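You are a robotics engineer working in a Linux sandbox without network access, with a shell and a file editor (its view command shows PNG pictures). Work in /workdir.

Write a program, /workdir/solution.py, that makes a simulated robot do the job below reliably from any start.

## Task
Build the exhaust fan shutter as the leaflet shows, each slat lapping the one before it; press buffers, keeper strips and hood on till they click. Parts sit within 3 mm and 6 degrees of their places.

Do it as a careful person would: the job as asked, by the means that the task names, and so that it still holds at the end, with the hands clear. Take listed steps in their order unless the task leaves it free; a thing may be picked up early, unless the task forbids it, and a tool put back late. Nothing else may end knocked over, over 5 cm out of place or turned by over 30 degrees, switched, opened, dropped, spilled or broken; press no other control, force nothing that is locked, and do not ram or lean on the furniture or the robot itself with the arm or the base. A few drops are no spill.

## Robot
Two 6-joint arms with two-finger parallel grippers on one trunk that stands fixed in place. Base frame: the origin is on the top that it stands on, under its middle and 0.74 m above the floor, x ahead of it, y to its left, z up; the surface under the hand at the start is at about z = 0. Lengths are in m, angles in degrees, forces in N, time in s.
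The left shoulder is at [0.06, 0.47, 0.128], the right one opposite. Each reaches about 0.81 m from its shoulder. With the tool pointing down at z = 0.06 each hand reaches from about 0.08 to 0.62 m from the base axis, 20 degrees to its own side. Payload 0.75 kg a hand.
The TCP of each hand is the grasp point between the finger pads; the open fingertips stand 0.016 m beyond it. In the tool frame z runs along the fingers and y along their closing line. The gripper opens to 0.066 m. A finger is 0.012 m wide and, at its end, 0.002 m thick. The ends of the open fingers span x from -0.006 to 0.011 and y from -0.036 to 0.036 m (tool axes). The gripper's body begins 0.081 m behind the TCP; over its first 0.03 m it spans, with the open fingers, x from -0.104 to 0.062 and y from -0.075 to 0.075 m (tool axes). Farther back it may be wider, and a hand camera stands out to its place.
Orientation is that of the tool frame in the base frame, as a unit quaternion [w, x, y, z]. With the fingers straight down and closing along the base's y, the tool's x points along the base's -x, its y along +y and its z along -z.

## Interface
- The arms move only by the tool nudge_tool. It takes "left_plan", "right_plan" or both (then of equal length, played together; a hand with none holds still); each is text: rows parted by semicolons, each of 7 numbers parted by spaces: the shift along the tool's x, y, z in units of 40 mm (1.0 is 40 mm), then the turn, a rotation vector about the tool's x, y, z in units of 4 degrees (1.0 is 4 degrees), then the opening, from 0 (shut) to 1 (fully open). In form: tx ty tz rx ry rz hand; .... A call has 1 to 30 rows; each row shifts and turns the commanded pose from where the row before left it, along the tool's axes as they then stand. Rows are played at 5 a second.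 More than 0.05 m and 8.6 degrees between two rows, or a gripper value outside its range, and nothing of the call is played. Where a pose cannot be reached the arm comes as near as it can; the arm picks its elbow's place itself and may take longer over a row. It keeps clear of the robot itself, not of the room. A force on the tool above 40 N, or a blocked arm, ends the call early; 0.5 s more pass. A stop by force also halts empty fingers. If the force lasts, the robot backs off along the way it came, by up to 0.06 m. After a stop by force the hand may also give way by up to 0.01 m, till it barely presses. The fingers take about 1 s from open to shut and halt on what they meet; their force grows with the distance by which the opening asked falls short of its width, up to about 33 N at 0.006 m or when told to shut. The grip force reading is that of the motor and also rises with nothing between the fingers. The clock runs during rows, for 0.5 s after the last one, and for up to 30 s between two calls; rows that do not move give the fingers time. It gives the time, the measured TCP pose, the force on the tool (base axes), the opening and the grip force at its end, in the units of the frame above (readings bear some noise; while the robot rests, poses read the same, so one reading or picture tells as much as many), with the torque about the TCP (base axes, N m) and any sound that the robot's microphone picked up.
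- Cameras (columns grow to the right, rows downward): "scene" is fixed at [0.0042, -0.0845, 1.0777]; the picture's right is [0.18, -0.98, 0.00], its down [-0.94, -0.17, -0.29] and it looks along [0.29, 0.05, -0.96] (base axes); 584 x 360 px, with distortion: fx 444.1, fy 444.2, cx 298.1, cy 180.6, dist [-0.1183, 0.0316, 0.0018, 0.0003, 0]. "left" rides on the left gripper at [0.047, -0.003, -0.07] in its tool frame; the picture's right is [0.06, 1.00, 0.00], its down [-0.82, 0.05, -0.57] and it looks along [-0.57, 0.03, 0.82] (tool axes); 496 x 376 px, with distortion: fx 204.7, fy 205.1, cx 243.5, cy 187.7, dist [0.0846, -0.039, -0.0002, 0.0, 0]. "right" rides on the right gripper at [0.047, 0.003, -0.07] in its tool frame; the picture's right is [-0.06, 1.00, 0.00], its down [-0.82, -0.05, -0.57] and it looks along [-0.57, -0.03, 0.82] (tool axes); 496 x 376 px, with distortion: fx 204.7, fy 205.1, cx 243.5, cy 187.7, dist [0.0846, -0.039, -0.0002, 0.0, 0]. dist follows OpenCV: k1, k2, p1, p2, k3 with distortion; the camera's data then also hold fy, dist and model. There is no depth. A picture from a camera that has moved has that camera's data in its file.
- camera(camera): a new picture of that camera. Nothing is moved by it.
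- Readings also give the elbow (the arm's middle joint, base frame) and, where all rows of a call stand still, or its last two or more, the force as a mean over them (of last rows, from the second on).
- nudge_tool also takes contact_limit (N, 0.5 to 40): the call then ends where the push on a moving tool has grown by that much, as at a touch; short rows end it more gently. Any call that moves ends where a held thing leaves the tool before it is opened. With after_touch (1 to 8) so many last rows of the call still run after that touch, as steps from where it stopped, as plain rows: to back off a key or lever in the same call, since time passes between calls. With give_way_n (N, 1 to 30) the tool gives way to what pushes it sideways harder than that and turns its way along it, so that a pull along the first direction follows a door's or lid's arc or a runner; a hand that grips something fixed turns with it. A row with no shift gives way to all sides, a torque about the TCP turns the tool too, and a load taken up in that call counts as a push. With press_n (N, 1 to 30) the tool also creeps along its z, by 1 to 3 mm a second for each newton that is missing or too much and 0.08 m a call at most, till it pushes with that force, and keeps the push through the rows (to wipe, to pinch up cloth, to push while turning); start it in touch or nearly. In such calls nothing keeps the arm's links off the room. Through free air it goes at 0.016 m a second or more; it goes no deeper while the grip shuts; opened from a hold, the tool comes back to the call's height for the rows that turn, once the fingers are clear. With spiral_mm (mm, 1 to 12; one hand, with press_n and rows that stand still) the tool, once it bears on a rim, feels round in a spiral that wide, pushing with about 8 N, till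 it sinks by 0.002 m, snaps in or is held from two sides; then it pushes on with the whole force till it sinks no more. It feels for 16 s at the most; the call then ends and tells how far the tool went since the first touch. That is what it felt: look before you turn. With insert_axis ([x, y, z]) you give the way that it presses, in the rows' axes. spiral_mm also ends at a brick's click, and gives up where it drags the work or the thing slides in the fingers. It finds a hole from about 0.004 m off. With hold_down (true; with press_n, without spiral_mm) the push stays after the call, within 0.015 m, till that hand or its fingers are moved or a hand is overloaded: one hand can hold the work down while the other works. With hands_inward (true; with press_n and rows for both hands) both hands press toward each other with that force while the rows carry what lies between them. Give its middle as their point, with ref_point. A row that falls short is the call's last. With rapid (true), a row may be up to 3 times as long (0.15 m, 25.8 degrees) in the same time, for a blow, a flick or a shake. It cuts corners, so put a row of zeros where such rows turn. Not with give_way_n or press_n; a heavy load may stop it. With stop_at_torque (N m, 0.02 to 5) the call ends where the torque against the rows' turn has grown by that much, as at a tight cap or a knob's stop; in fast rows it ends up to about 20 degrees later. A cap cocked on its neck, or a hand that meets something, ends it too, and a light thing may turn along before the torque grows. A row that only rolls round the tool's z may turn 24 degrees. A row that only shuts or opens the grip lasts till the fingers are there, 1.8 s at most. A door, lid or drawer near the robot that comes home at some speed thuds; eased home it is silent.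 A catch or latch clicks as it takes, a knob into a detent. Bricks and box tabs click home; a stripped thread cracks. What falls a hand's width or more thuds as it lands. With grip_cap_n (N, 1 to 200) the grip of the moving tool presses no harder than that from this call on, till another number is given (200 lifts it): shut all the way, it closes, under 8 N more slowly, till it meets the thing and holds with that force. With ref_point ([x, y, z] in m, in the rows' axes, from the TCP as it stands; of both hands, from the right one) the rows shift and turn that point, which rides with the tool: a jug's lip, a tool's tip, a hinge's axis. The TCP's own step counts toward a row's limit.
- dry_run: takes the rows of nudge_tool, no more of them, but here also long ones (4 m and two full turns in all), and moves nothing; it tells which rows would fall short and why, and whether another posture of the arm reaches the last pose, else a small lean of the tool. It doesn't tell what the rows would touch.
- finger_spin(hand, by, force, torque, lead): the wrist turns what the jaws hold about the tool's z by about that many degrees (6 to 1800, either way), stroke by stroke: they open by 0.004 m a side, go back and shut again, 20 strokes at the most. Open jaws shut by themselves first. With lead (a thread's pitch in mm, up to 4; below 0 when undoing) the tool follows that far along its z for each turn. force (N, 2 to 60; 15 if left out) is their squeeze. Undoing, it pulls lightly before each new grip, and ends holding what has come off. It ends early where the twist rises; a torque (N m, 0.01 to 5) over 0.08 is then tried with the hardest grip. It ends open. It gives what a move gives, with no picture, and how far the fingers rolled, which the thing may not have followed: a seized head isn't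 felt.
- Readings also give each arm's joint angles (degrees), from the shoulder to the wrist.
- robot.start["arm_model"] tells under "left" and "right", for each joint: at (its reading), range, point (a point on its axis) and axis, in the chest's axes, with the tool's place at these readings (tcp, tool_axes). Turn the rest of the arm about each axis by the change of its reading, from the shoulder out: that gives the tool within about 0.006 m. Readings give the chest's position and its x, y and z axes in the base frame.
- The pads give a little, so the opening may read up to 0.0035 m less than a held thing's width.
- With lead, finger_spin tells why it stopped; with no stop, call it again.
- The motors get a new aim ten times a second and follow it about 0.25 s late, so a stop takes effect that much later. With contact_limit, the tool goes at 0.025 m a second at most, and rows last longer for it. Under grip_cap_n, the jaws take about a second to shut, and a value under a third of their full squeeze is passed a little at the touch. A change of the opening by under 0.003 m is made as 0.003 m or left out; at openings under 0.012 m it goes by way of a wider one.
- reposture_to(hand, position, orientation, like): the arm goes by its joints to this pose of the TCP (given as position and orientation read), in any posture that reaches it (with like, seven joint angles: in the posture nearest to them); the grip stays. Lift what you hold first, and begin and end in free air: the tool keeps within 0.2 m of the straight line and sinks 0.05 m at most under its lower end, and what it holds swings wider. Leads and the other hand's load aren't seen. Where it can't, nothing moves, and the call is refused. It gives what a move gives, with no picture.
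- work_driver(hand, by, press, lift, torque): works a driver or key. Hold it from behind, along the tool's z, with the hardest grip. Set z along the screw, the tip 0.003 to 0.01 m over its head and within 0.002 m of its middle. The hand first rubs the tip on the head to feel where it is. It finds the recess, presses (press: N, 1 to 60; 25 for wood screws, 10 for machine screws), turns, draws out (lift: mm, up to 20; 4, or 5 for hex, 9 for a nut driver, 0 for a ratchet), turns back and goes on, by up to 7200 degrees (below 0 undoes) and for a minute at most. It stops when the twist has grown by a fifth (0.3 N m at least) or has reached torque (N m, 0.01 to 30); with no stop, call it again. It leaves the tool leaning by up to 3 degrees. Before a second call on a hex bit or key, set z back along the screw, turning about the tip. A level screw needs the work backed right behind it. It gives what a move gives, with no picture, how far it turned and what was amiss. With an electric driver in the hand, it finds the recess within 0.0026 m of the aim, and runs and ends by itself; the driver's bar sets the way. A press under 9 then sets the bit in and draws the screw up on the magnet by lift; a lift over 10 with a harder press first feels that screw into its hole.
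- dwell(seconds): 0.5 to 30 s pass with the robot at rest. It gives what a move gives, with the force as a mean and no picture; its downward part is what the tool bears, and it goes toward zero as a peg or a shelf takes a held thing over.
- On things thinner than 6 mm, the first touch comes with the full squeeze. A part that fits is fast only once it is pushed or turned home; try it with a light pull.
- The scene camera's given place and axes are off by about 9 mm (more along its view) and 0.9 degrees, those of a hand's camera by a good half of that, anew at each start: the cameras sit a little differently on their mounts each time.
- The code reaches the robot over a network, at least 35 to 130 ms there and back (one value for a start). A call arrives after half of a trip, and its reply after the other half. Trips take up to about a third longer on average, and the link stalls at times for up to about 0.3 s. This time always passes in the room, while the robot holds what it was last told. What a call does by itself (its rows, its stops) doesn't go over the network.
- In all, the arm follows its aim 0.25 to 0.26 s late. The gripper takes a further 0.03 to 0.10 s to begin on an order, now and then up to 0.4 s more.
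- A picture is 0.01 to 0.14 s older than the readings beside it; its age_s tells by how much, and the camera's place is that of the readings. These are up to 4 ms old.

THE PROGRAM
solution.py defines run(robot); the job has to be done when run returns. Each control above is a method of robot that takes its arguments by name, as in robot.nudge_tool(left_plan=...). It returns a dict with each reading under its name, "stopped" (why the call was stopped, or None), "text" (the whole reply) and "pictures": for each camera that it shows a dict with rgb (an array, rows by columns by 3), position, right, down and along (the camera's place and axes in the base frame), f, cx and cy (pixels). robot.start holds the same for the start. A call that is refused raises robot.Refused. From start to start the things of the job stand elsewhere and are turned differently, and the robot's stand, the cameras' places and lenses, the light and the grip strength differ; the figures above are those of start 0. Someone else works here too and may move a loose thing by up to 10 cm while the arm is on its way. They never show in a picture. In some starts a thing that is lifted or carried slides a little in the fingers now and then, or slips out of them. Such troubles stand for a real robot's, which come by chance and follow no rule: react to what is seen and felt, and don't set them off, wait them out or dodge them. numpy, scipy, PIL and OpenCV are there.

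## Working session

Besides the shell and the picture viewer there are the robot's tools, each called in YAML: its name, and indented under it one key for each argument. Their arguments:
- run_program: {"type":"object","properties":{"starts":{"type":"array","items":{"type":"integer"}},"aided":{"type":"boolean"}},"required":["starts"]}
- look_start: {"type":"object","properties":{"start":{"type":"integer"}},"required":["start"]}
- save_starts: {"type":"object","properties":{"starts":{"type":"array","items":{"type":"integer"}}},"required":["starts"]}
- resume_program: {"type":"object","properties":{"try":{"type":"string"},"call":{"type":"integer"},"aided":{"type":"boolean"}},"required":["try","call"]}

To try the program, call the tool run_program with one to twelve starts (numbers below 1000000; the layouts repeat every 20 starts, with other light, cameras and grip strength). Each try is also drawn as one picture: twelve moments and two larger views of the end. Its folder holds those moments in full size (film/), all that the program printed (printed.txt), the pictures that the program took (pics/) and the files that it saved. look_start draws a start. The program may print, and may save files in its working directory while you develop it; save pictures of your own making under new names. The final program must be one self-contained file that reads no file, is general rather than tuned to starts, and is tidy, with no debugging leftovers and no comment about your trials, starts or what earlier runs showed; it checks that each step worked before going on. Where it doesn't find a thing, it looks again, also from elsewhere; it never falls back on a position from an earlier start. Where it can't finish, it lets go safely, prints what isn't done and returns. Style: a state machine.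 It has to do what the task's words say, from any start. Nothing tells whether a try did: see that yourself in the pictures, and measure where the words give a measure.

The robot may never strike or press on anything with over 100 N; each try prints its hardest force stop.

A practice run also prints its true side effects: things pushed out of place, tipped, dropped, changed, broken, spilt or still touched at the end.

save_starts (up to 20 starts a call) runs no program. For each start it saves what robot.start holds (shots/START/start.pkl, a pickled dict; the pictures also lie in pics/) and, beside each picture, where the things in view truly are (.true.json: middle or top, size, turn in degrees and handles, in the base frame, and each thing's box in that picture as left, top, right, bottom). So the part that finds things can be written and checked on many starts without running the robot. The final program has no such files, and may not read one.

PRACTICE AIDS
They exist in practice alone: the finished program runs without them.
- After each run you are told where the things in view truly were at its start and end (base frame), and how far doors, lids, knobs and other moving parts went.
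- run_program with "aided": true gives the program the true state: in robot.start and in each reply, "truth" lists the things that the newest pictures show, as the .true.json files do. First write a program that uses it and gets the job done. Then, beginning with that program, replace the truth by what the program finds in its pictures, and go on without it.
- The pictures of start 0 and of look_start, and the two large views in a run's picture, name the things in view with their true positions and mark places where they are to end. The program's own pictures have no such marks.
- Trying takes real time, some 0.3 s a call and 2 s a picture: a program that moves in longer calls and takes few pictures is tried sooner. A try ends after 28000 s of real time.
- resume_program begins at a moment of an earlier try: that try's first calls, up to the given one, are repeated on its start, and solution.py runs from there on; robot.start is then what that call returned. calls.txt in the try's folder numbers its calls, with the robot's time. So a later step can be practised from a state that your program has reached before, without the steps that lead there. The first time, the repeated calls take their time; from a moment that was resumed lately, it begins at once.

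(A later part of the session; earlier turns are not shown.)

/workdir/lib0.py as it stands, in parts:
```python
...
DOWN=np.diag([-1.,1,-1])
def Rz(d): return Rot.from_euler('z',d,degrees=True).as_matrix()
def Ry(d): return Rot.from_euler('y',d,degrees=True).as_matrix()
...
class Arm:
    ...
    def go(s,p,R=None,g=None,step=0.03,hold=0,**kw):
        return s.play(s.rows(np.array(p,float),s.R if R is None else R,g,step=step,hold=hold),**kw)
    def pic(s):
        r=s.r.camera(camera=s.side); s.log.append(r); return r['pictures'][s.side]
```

View /workdir/runs/003_start0/film.png

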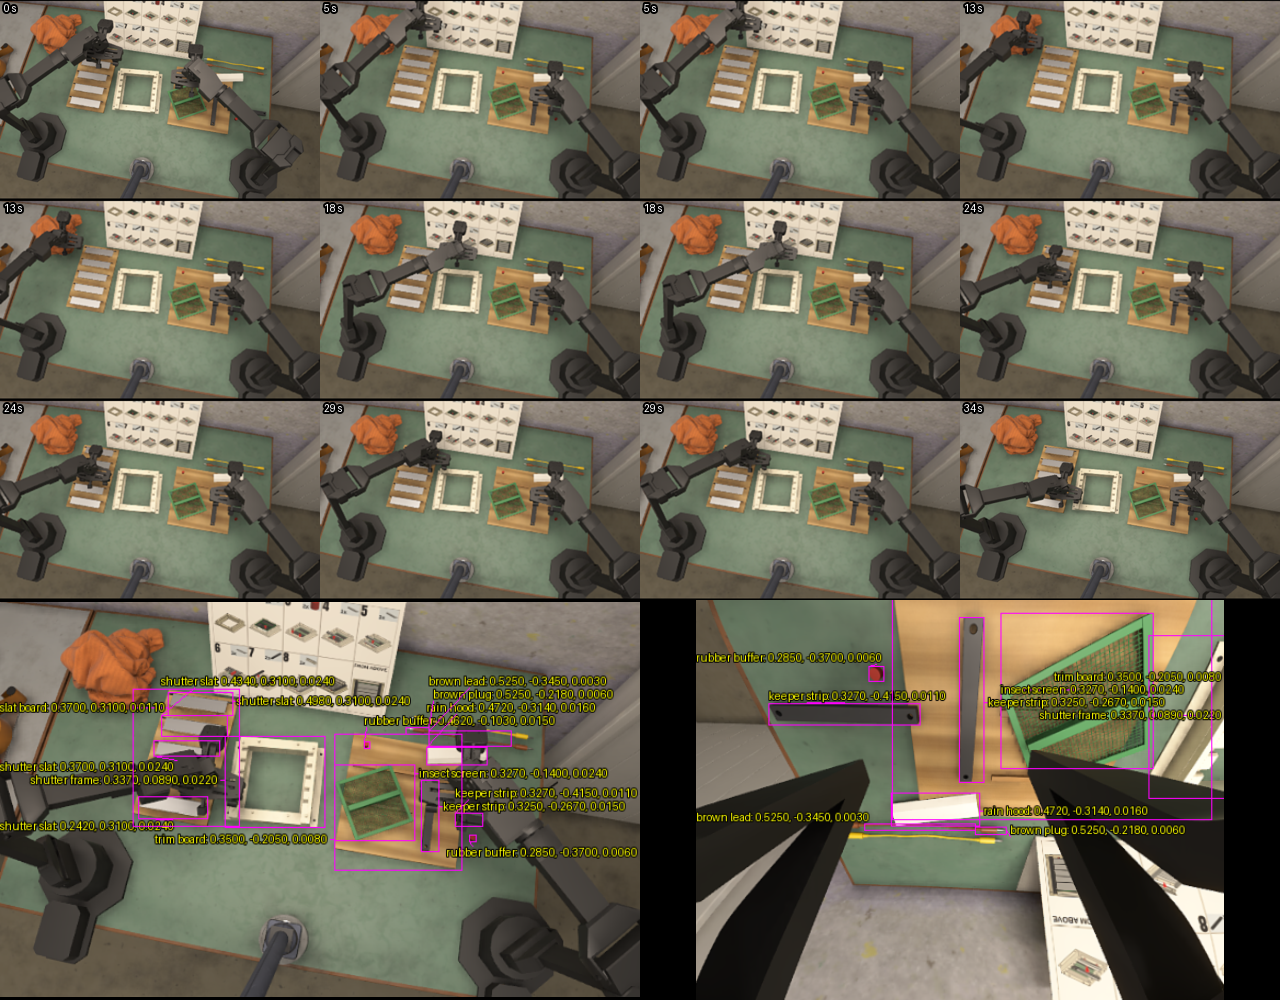

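```bash
cd /workdir; cat > mont.py <<'E'
import sys,cv2,numpy as np,glob
# usage: mont.py out cols scale rot files...
out,cols,sc,rot=sys.argv[1],int(sys.argv[2]),float(sys.argv[3]),int(sys.argv[4])
ims=[]
for f in sys.argv[5:]:
    im=cv2.imread(f)
    if rot: im=im[::-1,::-1].copy()
    im=cv2.resize(im,None,fx=sc,fy=sc,interpolation=cv2.INTER_CUBIC if sc>1 else cv2.INTER_AREA)
    cv2.putText(im,f.split('/')[-1][:-4],(4,16),0,0.5,(0,255,255),1)
    ims.append(im)
H=max(i.shape[0] for i in ims);W=max(i.shape[1] for i in ims)
ims=[cv2.copyMakeBorder(i,0,H-i.shape[0],0,W-i.shape[1],0) for i in ims]
while len(ims)%cols: ims.append(ims[0]*0)
cv2.imwrite(out,np.vstack([np.hstack(ims[i:i+cols]) for i in range(0,len(ims),cols)]))
E
python3 mont.py v/m.png 2 1.8 1 runs/003_start0/pics/{007,011,022,024}_left.png; python3 -c "
import pickle
l=pickle.load(open('runs/003_start0/log.pkl','rb'))
for r in l[9:12]: print(r['text'])
print(l[5]['truth'], l[6]['truth'])
"
```

```text
taken
t: 8.5
left_position: [0.5278, 0.0905, 0.2211]
left_orientation: [0.215, 0.0, 0.977, -0.001]
left_wrist_force: [-1.6, 0.6, 0.3]
left_torque: [-0.07, -0.07, -0.01]
left_gripper_width: 0.066
left_grasp_force: 0.1
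left_joint angles: [44.6, 50.3, 0.0, 14.3, -17.2, 96.9, 39.7]
left_elbow: [0.2511, 0.2811, 0.274]
left hand out of reach, approached as far as the arm can: row 1 (row 1: the arm is stretched; short by 0.026 m and 0.0 degrees)
right_position: [0.2793, -0.2778, 0.2185]
right_orientation: [-0.003, 0.002, 1.0, 0.0]
right_wrist_force: [1.3, 1.0, -0.1]
right_torque: [-0.03, 0.03, 0.01]
right_gripper_width: 0.066
right_grasp_force: 0.0
right_joint angles: [41.0, -12.6, 0.0, 105.5, 0.3, 87.3, 41.2]
right_elbow: [0.0552, -0.475, 0.4341]
left joints allow a turn about the tool's z of: [210.0, -130.0]
chest position: [-0.0001, -0.0, 0.128]
chest axes: [[1.0, 0.0, 0.0], [0.0, 1.0, 0.0], [0.0, 0.0, 1.0]]
taken
[{'name': 'shutter frame', 'centre': [0.337, 0.089, 0.022], 'size': [0.212, 0.192, 0.043], 'yaw': -85.0, 'tilt': 0, 'foot_top_z': [0.0, 0.043]}, {'name': 'shutter slat', 'centre': [0.242, 0.31, 0.024], 'size': [0.161, 0.037, 0.014], 'yaw': -90.0, 'tilt': 0, 'foot_top_z': [0.017, 0.031]}, {'name': 'shutter slat', 'centre': [0.306, 0.31, 0.024], 'size': [0.161, 0.037, 0.014], 'yaw': -90.0, 'tilt': 0, 'foot_top_z': [0.017, 0.031]}, {'name': 'shutter slat', 'centre': [0.37, 0.31, 0.024], 'size': [0.161, 0.037, 0.014], 'yaw': -90.0, 'tilt': 0, 'foot_top_z': [0.017, 0.031]}, {'name': 'shutter slat', 'centre': [0.434, 0.31, 0.024], 'size': [0.161, 0.037, 0.014], 'yaw': -90.0, 'tilt': 0, 'foot_top_z': [0.017, 0.031]}, {'name': 'shutter slat', 'centre': [0.498, 0.31, 0.024], 'size': [0.161, 0.037, 0.014], 'yaw': -90.0, 'tilt': 0, 'foot_top_z': [0.017, 0.031]}, {'name': 'insect screen', 'centre': [0.327, -0.14, 0.024], 'size': [0.137, 0.141, 0.016], 'yaw': -61.0, 'tilt': 0, 'foot_top_z': [0.016, 0.032]}, {'name': 'rubber buffer', 'centre': [0.285, -0.37, 0.006], 'size': [0.012, 0.012, 0.012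], 'yaw': -96.0, 'tilt': 0, 'foot_top_z': [0.0, 0.012]}, {'name': 'keeper strip', 'centre': [0.325, -0.267, 0.015], 'size': [0.018, 0.176, 0.012], 'yaw': -90.0, 'tilt': 0, 'foot_top_z': [0.009, 0.021]}, {'name': 'keeper strip', 'centre': [0.327, -0.415, 0.011], 'size': [0.018, 0.176, 0.012], 'yaw': -178.0, 'tilt': 3, 'foot_top_z': [0.0, 0.022]}, {'name': 'rain hood', 'centre': [0.472, -0.314, 0.016], 'size': [0.138, 0.018, 0.036], 'yaw': -78.0, 'tilt': 105, 'foot_top_z': [0.002, 0.029]}, {'name': 'leaflet', 'centre': [0.635, 0.075, 0.133], 'size': [0.42, 0.193, 0.265], 'yaw': -90.0, 'tilt': 0, 'foot_top_z': [0.0, 0.265]}, {'name': 'trim board', 'centre': [0.35, -0.205, 0.008], 'size': [0.27, 0.28, 0.016], 'yaw': -90.0, 'tilt': 0, 'foot_top_z': [0.0, 0.016]}, {'name': 'slat board', 'centre': [0.37, 0.31, 0.011], 'size': [0.18, 0.32, 0.021], 'yaw': -90.0, 'tilt': 0, 'foot_top_z': [0.0, 0.021]}, {'name': 'brown plug', 'centre': [0.525, -0.218, 0.006], 'size': [0.012, 0.012, 0.054], 'yaw': 0.0, 'tilt': 90, 'foot_top_z': [0.0, 0.012]}, {'name': 'brown lead', 'centre': [0.525, -0.345, 0.003], 'corners': [[0.525, -0.243, 0.006], [0.525, -0.447, 0.006], [0.525, -0.447, 0.006], [0.525, -0.243, 0.006]], 'top_z': 0.006}] [{'name': 'shutter frame', 'centre': [0.337, 0.089, 0.022], 'size': [0.212, 0.192, 0.043], 'yaw': -85.0, 'tilt': 0, 'foot_top_z': [0.0, 0.043]}, {'name': 'shutter slat', 'centre': [0.242, 0.31, 0.024], 'size': [0.161, 0.037, 0.014], 'yaw': -90.0, 'tilt': 0, 'foot_top_z': [0.017, 0.031]}, {'name': 'shutter slat', 'centre': [0.306, 0.31, 0.024], 'size': [0.161, 0.037, 0.014], 'yaw': -90.0, 'tilt': 0, 'foot_top_z': [0.017, 0.031]}, {'name': 'shutter slat', 'centre': [0.37, 0.31, 0.024], 'size': [0.161, 0.037, 0.014], 'yaw': -90.0, 'tilt': 0, 'foot_top_z': [0.017, 0.031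]}, {'name': 'shutter slat', 'centre': [0.434, 0.31, 0.024], 'size': [0.161, 0.037, 0.014], 'yaw': -90.0, 'tilt': 0, 'foot_top_z': [0.017, 0.031]}, {'name': 'shutter slat', 'centre': [0.498, 0.31, 0.024], 'size': [0.161, 0.037, 0.014], 'yaw': -90.0, 'tilt': 0, 'foot_top_z': [0.017, 0.031]}, {'name': 'insect screen', 'centre': [0.327, -0.14, 0.024], 'size': [0.137, 0.141, 0.016], 'yaw': -61.0, 'tilt': 0, 'foot_top_z': [0.016, 0.032]}, {'name': 'rubber buffer', 'centre': [0.285, -0.37, 0.006], 'size': [0.012, 0.012, 0.012], 'yaw': -96.0, 'tilt': 0, 'foot_top_z': [0.0, 0.012]}, {'name': 'keeper strip', 'centre': [0.325, -0.267, 0.015], 'size': [0.018, 0.176, 0.012], 'yaw': -90.0, 'tilt': 0, 'foot_top_z': [0.009, 0.021]}, {'name': 'keeper strip', 'centre': [0.327, -0.415, 0.011], 'size': [0.018, 0.176, 0.012], 'yaw': -178.0, 'tilt': 3, 'foot_top_z': [0.0, 0.022]}, {'name': 'rain hood', 'centre': [0.472, -0.314, 0.016], 'size': [0.138, 0.018, 0.036], 'yaw': -78.0, 'tilt': 105, 'foot_top_z': [0.002, 0.029]}, {'name': 'leaflet', 'centre': [0.635, 0.075, 0.133], 'size': [0.42, 0.193, 0.265], 'yaw': -90.0, 'tilt': 0, 'foot_top_z': [0.0, 0.265]}, {'name': 'trim board', 'centre': [0.35, -0.205, 0.008], 'size': [0.27, 0.28, 0.016], 'yaw': -90.0, 'tilt': 0, 'foot_top_z': [0.0, 0.016]}, {'name': 'slat board', 'centre': [0.37, 0.31, 0.011], 'size': [0.18, 0.32, 0.021], 'yaw': -90.0, 'tilt': 0, 'foot_top_z': [0.0, 0.021]}, {'name': 'brown plug', 'centre': [0.525, -0.218, 0.006], 'size': [0.012, 0.012, 0.054], 'yaw': 0.0, 'tilt': 90, 'foot_top_z': [0.0, 0.012]}, {'name': 'brown lead', 'centre': [0.525, -0.345, 0.003], 'corners': [[0.525, -0.243, 0.006], [0.525, -0.447, 0.006], [0.525, -0.447, 0.006], [0.525, -0.243, 0.006]], 'top_z': 0.006}]
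```

View /workdir/v/m.png

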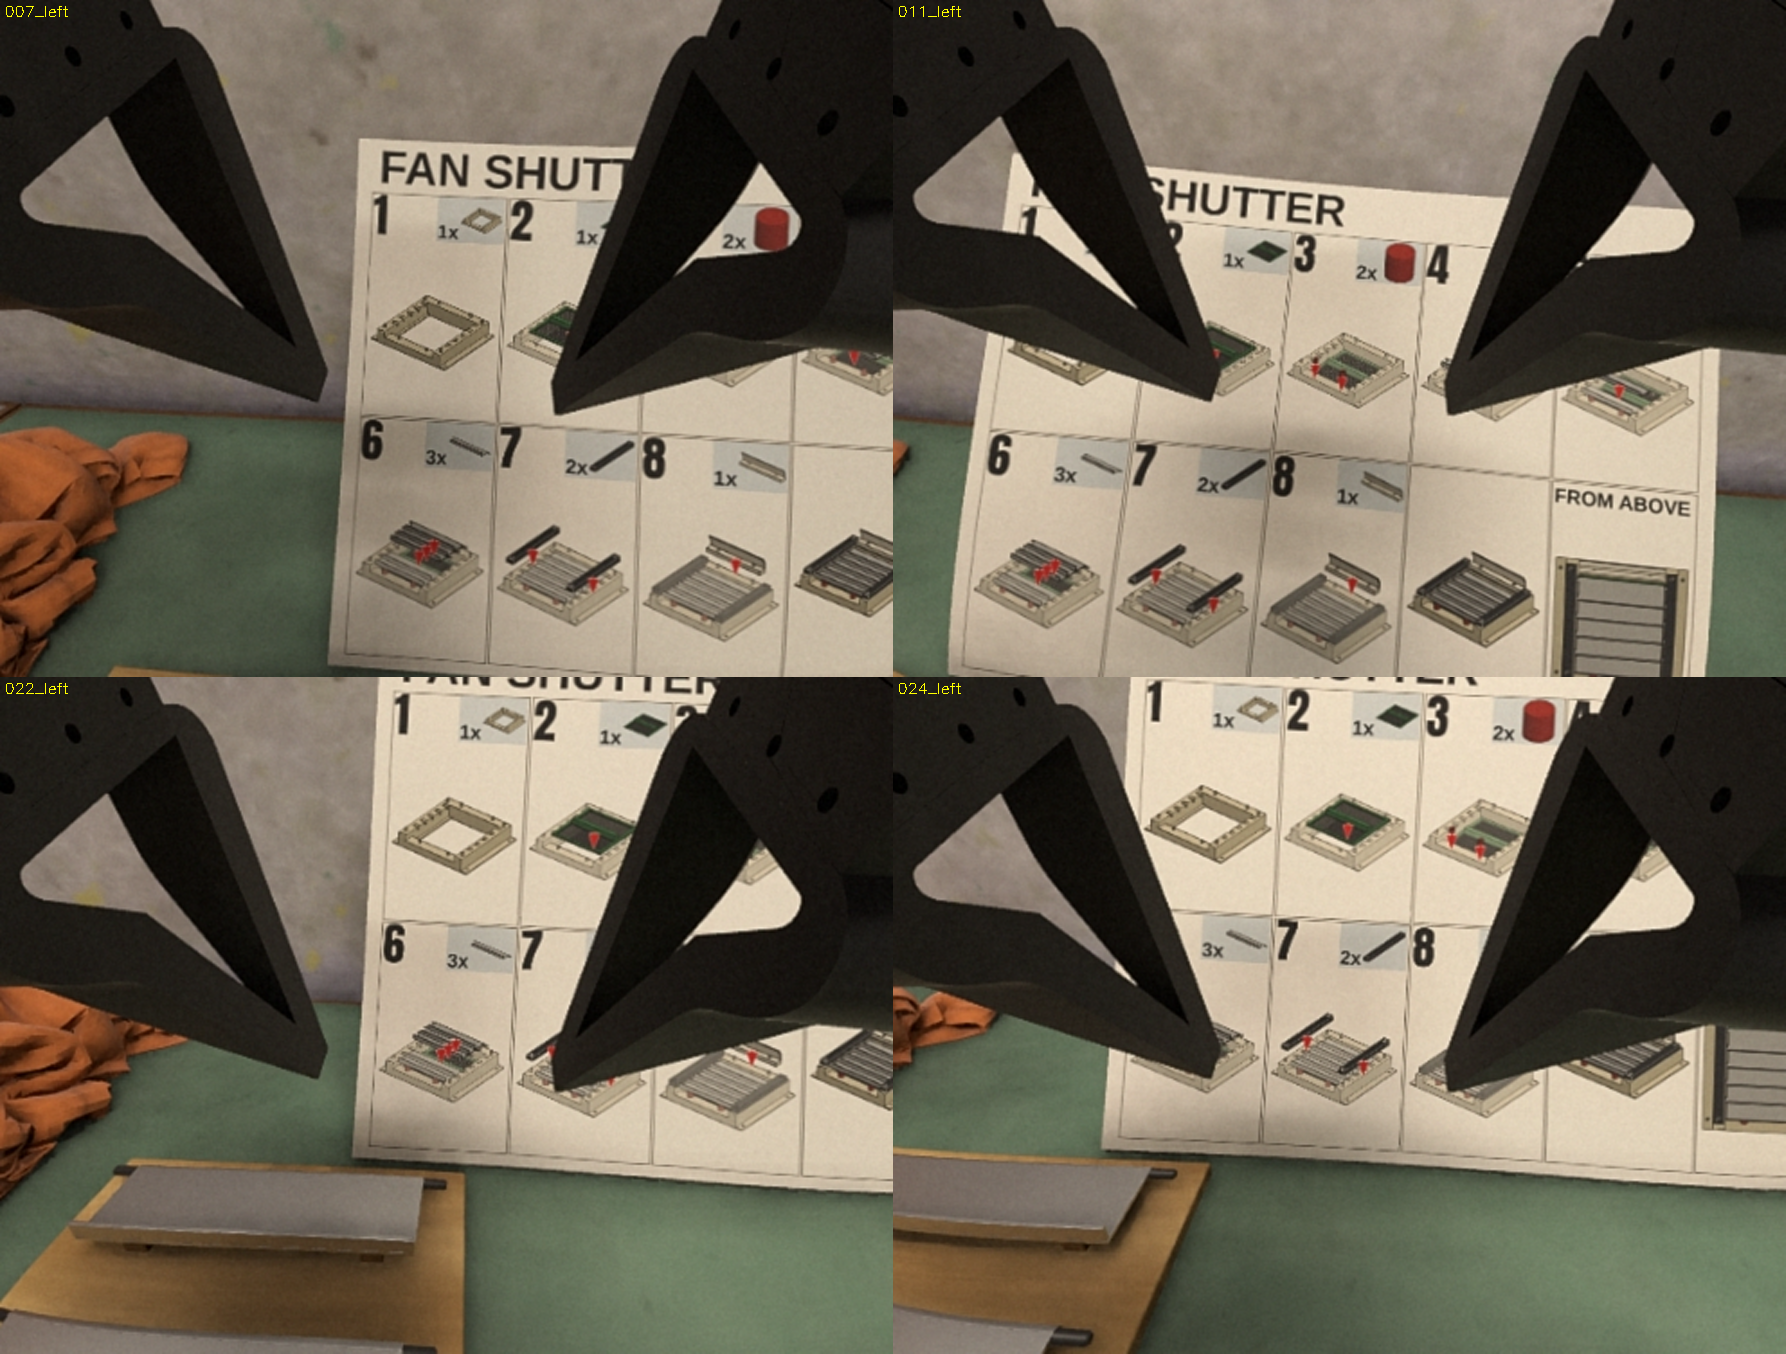

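```bash
cd /workdir; cat > solution.py <<'E'
import sys; sys.path.insert(0,'/workdir')
exec(open('/workdir/lib0.py').read())
def run(robot):
    log=[robot.start]
    L=Arm(robot,'left',log); R=Arm(robot,'right',log)
    R.go([0.28,-0.33,0.22],DOWN)
    n=np.array([-0.892,0,0.451]); u=np.array([0.451,0,0.892]); o=np.array([0.5385,0,0])
    T=Ry(-45)@DOWN
    for s,ys in((0.185,(0.235,0.155,0.075,-0.005)),(0.06,(-0.005,0.075,0.155,0.235))):
        for y in ys:
            L.go(o+u*s+n*0.04+[0,y,0],Rz(-8 if y<0.1 else 0)@T); L.pic()
    L.go([0.40,0.2,0.2],DOWN)
    for s,ys in((0.185,(-0.085,)),(0.06,(-0.085,))):
        for y in ys:
            R.go(o+u*s+n*0.1+[0,y,0],T)
            R.go(o+u*s+n*0.04+[0,y,0],T); R.pic()
    R.go([0.40,-0.15,0.2],DOWN)
    R.go([0.28,-0.33,0.22],DOWN)
    L.go([0.36,0.09,0.2],DOWN)
    for p in ([0.34,0.09,0.16],[0.34,0.09,0.11],[0.33,0.155,0.075],[0.33,0.02,0.075],[0.41,0.03,0.075],[0.41,0.09,0.075],[0.41,0.155,0.075],[0.26,0.155,0.075],[0.26,0.085,0.075],[0.26,0.02,0.075]):
        L.go(p,DOWN); L.pic()
    for yaw in (-90,90):
      for p in ([0.34,0.09,0.16],[0.34,0.09,0.08],[0.27,0.09-0.06*np.sign(yaw)*-1,0.075],[0.34,0.09+0.06*np.sign(yaw),0.075],[0.41,0.09+0.06*np.sign(yaw),0.075]):
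        if p[2]>0.15 and yaw>0: L.go(p,DOWN)
        L.go(p,Rz(yaw)@DOWN); L.pic()
    pickle.dump(log,open('log.pkl','wb'))
E
```

```text
(no output)
```

run_program:
  starts: [0]
  aided: true

```text
start 0: the program ran to its end; ended at 61 s after 68 calls; force stops 0; side effects: none; picture: runs/004_start0/film.png
truly, at the start (base frame, m): shutter frame middle [0.337, 0.089, 0.022], turned -85.0 degrees; shutter slat middle [0.242, 0.31, 0.024], turned -90.0 degrees; shutter slat middle [0.306, 0.31, 0.024], turned -90.0 degrees; shutter slat middle [0.37, 0.31, 0.024], turned -90.0 degrees; shutter slat middle [0.434, 0.31, 0.024], turned -90.0 degrees; shutter slat middle [0.498, 0.31, 0.024], turned -90.0 degrees; insect screen middle [0.327, -0.14, 0.024], turned -61.0 degrees; rubber buffer middle [0.462, -0.103, 0.015], turned -167.0 degrees; rubber buffer middle [0.285, -0.37, 0.006], turned -96.0 degrees; keeper strip middle [0.325, -0.267, 0.015], turned -90.0 degrees; keeper strip middle [0.327, -0.415, 0.011], turned -178.0 degrees; rain hood middle [0.472, -0.314, 0.016], turned -78.0 degrees; trim board middle [0.35, -0.205, 0.008], turned -90.0 degrees; slat board middle [0.37, 0.31, 0.011], turned -90.0 degrees; brown plug middle [0.525, -0.218, 0.006], turned 0.0 degrees; leaflet middle [0.635, 0.075, 0.133], turned -90.0 degrees
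truly, at the end (base frame, m): shutter frame middle [0.401, 0.094, 0.022], turned -86.0 degrees; shutter slat middle [0.242, 0.31, 0.024], turned -90.0 degrees; shutter slat middle [0.306, 0.31, 0.024], turned -90.0 degrees; shutter slat middle [0.37, 0.31, 0.024], turned -90.0 degrees; shutter slat middle [0.434, 0.31, 0.024], turned -90.0 degrees; shutter slat middle [0.498, 0.31, 0.024], turned -90.0 degrees; insect screen middle [0.327, -0.14, 0.024], turned -61.0 degrees; rubber buffer middle [0.462, -0.103, 0.015], turned -167.0 degrees; rubber buffer middle [0.285, -0.37, 0.006], turned -96.0 degrees; keeper strip middle [0.325, -0.267, 0.015], turned -90.0 degrees; keeper strip middle [0.327, -0.415, 0.011], turned -178.0 degrees; rain hood middle [0.472, -0.314, 0.016], turned -78.0 degrees; slat board middle [0.37, 0.31, 0.011], turned -90.0 degrees; leaflet middle [0.635, 0.075, 0.133], turned -90.0 degrees; trim board middle [0.35, -0.205, 0.008], turned -90.0 degrees; brown lead middle [0.525, -0.345, 0.003]
66 None []
right cmd [ 0.28 -0.33  0.22] err [ 1.9  1.8 -0.5] rot [ 0.57 -0.34  0.  ] F [1.5, 1.1, 0.4] w 0.066 None []
left cmd [0.36 0.09 0.2 ] err [-2.2 35.6 -0.9] rot [-0.34  0.   -0.34] F [-2.6, 2.7, -1.2] w 0.066 None []
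left cmd [0.34 0.09 0.16] err [ 1.4 33.7 -8.3] rot [ 0.57  0.69 -0.11] F [2.1, -2.8, -0.2] w 0.066 None []
left cmd [0.34 0.09 0.11] err [ 1.  34.1  4.7] rot [-0.57 -0.34 -0.11] F [0.4, -0.2, 1.3] w 0.066 None []
left cmd [0.33  0.155 0.075] err [ 0.8 32.4 -5. ] rot [0.34 0.46 0.11] F [2.8, -1.7, -0.5] w 0.066 None []
left cmd [0.33  0.02  0.075] err [-1.9 35.4 -0.2] rot [-0.23 -0.11 -0.23] F [-2.0, 2.4, -0.2] w 0.066 None []
left cmd [0.41  0.03  0.075] err [-0.4 35.2  0.4] rot [-0.11 -0.11  0.11] F [-2.5, 4.0, -0.4] w 0.066 None []
left cmd [0.41  0.09  0.075] err [  2.8  33.6 -11.3] rot [0.69 0.69 0.34] F [1.9, -2.9, 0.0] w 0.066 None []
left cmd [0.41  0.155 0.075] err [ 0.7 33.3 -8.1] rot [0.34 0.8  0.11] F [3.0, -2.0, -1.3] w 0.066 None []
left cmd [0.26  0.155 0.075] err [ 2.4 32.4 -5.4] rot [ 0.34  0.34 -0.11] F [1.2, -2.4, -0.4] w 0.066 None []
left cmd [0.26  0.085 0.075] err [ 0.3 35.6 -1.5] rot [-0.34 -0.23 -0.11] F [-1.0, 1.7, 0.6] w 0.066 None []
left cmd [0.26  0.02  0.075] err [ 0.  35.9 -0.5] rot [-0.11 -0.23 -0.11] F [-1.2, 2.6, -0.7] w 0.066 None []
left cmd [0.34 0.09 0.16] err [ -0.1  34.2 -12.4] rot [0.97 0.81 0.32] F [1.3, -0.9, -1.3] w 0.066 None []
left cmd [0.34 0.09 0.08] err [ 1.3 31.6  4.4] rot [-0.32 -0.65  0.16] F [0.0, 0.1, 1.3] w 0.066 None []
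left cmd [0.27  0.03  0.075] err [-0.3 34.3  0. ] rot [ 0.   -0.32 -0.16] F [-2.0, 2.1, -0.8] w 0.066 None []
left cmd [0.34  0.03  0.075] err [ 0.7 36.6 -0.6] rot [ 0.08 -0.24  0.32] F [-1.7, 3.7, -1.0] w 0.066 None []
left cmd [0.41  0.03  0.075] err [ 0.1 35.6 -1.1] rot [ 0.16 -0.16  0.32] F [-2.4, 3.1, -0.1] w 0.066 None []
left cmd [0.34 0.09 0.16] err [ 2.2 32.1 -8.1] rot [ 0.46  0.34 -0.23] F [2.1, -2.4, 0.2] w 0.066 None []
left cmd [0.34 0.09 0.16] err [ 0.8 33.9 -8.8] rot [ 0.65  0.32 -0.4 ] F [2.4, -2.2, -0.3] w 0.066 None []
left cmd [0.34 0.09 0.08] err [ 0.6 34.7  2.4] rot [-0.32 -0.65 -0.16] F [0.1, 0.2, 1.7] w 0.066 None []
left cmd [0.27  0.15  0.075] err [ 0.6 34.5 -5.7] rot [ 0.57  0.08 -0.08] F [1.9, -2.3, -1.4] w 0.066 None []
left cmd [0.34  0.15  0.075] err [-1.8 35.3  0.1] rot [-0.   -0.32 -0.16] F [-1.6, 1.7, 0.5] w 0.066 None []
left cmd [0.41  0.15  0.075] err [-3.1 35.1  0.6] rot [-0.   -0.32  0.  ] F [-2.3, 1.9, 0.1] w 0.066 None []
```

```bash
cd /workdir; head -16 runs/004_start0/printed.txt; ls runs/004_start0/pics/*.png | xargs -n1 basename | tr '\n' ' '; f=($(ls runs/004_start0/pics/*.png | tail -n +4)); python3 mont.py v/m.png 3 1.3 1 ${f[@]:0:10}; python3 mont.py v/m2.png 3 1.3 0 ${f[@]:10:10};python3 mont.py v/m3.png 3 1.3 0 ${f[@]:20:10}
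```

```text
right cmd [ 0.28 -0.33  0.22] err [0.5 3.4 0.1] rot [0.34 0.   0.  ] F [2.8, 1.4, 0.5] w 0.066 None []
left cmd [0.5863 0.235  0.1831] err [-2.4 -0.5  4.8] rot [-0.36  0.33 -0.03] F [0.1, -0.1, 0.7] w 0.066 None []
left cmd [0.5863 0.155  0.1831] err [-2.4  0.2 -2.4] rot [ 0.03  0.48 -0.36] F [-2.5, 2.0, -0.2] w 0.066 None []
left cmd [0.5863 0.075  0.1831] err [-0.7 -1.6 -1.6] rot [-0.05 -0.01  0.04] F [-3.5, 2.7, 0.1] w 0.066 None []
left cmd [ 0.5863 -0.005   0.1831] err [ 0.1 31.  -3.9] rot [ 0.01 -0.01  0.19] F [-0.7, 0.5, 0.7] w 0.066 None []
left cmd [ 0.5299 -0.005   0.0716] err [ -1.4  36.8 -19.2] rot [1.55 1.23 0.29] F [1.6, -2.8, -1.4] w 0.066 None []
left cmd [0.5299 0.075  0.0716] err [  0.6  35.  -11. ] rot [0.8  0.66 0.49] F [2.2, -2.8, -1.3] w 0.066 None []
left cmd [0.5299 0.155  0.0716] err [ -0.2  34.6 -10.9] rot [0.32 0.95 0.13] F [2.2, -1.9, -0.9] w 0.066 None []
left cmd [0.5299 0.235  0.0716] err [ -0.2  33.6 -10.3] rot [0.12 0.95 0.3 ] F [2.5, -2.0, -1.9] w 0.066 None []
left cmd [0.4 0.2 0.2] err [-0.1 35.7 -3.4] rot [ 0.   -0.11  0.  ] F [-2.5, 1.2, -1.4] w 0.066 None []
right cmd [ 0.5327 -0.085   0.2101] err [-2.6 -4.4 -2.5] rot [-0.11  0.84 -0.04] F [-2.7, -2.6, -0.6] w 0.066 None []
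right cmd [ 0.5863 -0.085   0.1831] err [-0.6 -3.4 -1.7] rot [-0.06  0.48 -0.15] F [-3.5, -3.3, -1.1] w 0.066 None []
right cmd [ 0.4764 -0.085   0.0986] err [ 0.8  0.1 -9.5] rot [-0.68  0.95 -0.16] F [3.2, 3.5, -1.2] w 0.066 None []
right cmd [ 0.5299 -0.085   0.0716] err [ 0.1 -4.4  0.4] rot [-0.12  0.44 -0.3 ] F [-1.4, -3.0, 0.8] w 0.066 None []
right cmd [ 0.4  -0.15  0.2 ] err [  0.3  -0.8 -12.6] rot [-0.92  0.69  0.  ] F [0.8, 0.1, -2.2] w 0.066 None []
right cmd [ 0.28 -0.33  0.22] err [ 1.9  1.8 -0.5] rot [ 0.57 -0.34  0.  ] F [1.5, 1.1, 0.4] w 0.066 None []
000_left.png 000_right.png 000_scene.png 003_left.png 006_left.png 008_left.png 010_left.png 012_left.png 015_left.png 017_left.png 019_left.png 024_right.png 027_right.png 033_left.png 036_left.png 038_left.png 040_left.png 042_left.png 045_left.png 047_left.png 049_left.png 051_left.png 054_left.png 056_left.png 058_left.png 061_left.png 063_left.png 065_left.png 069_left.png 071_left.png 074_left.png 076_left.png 078_left.png 
```

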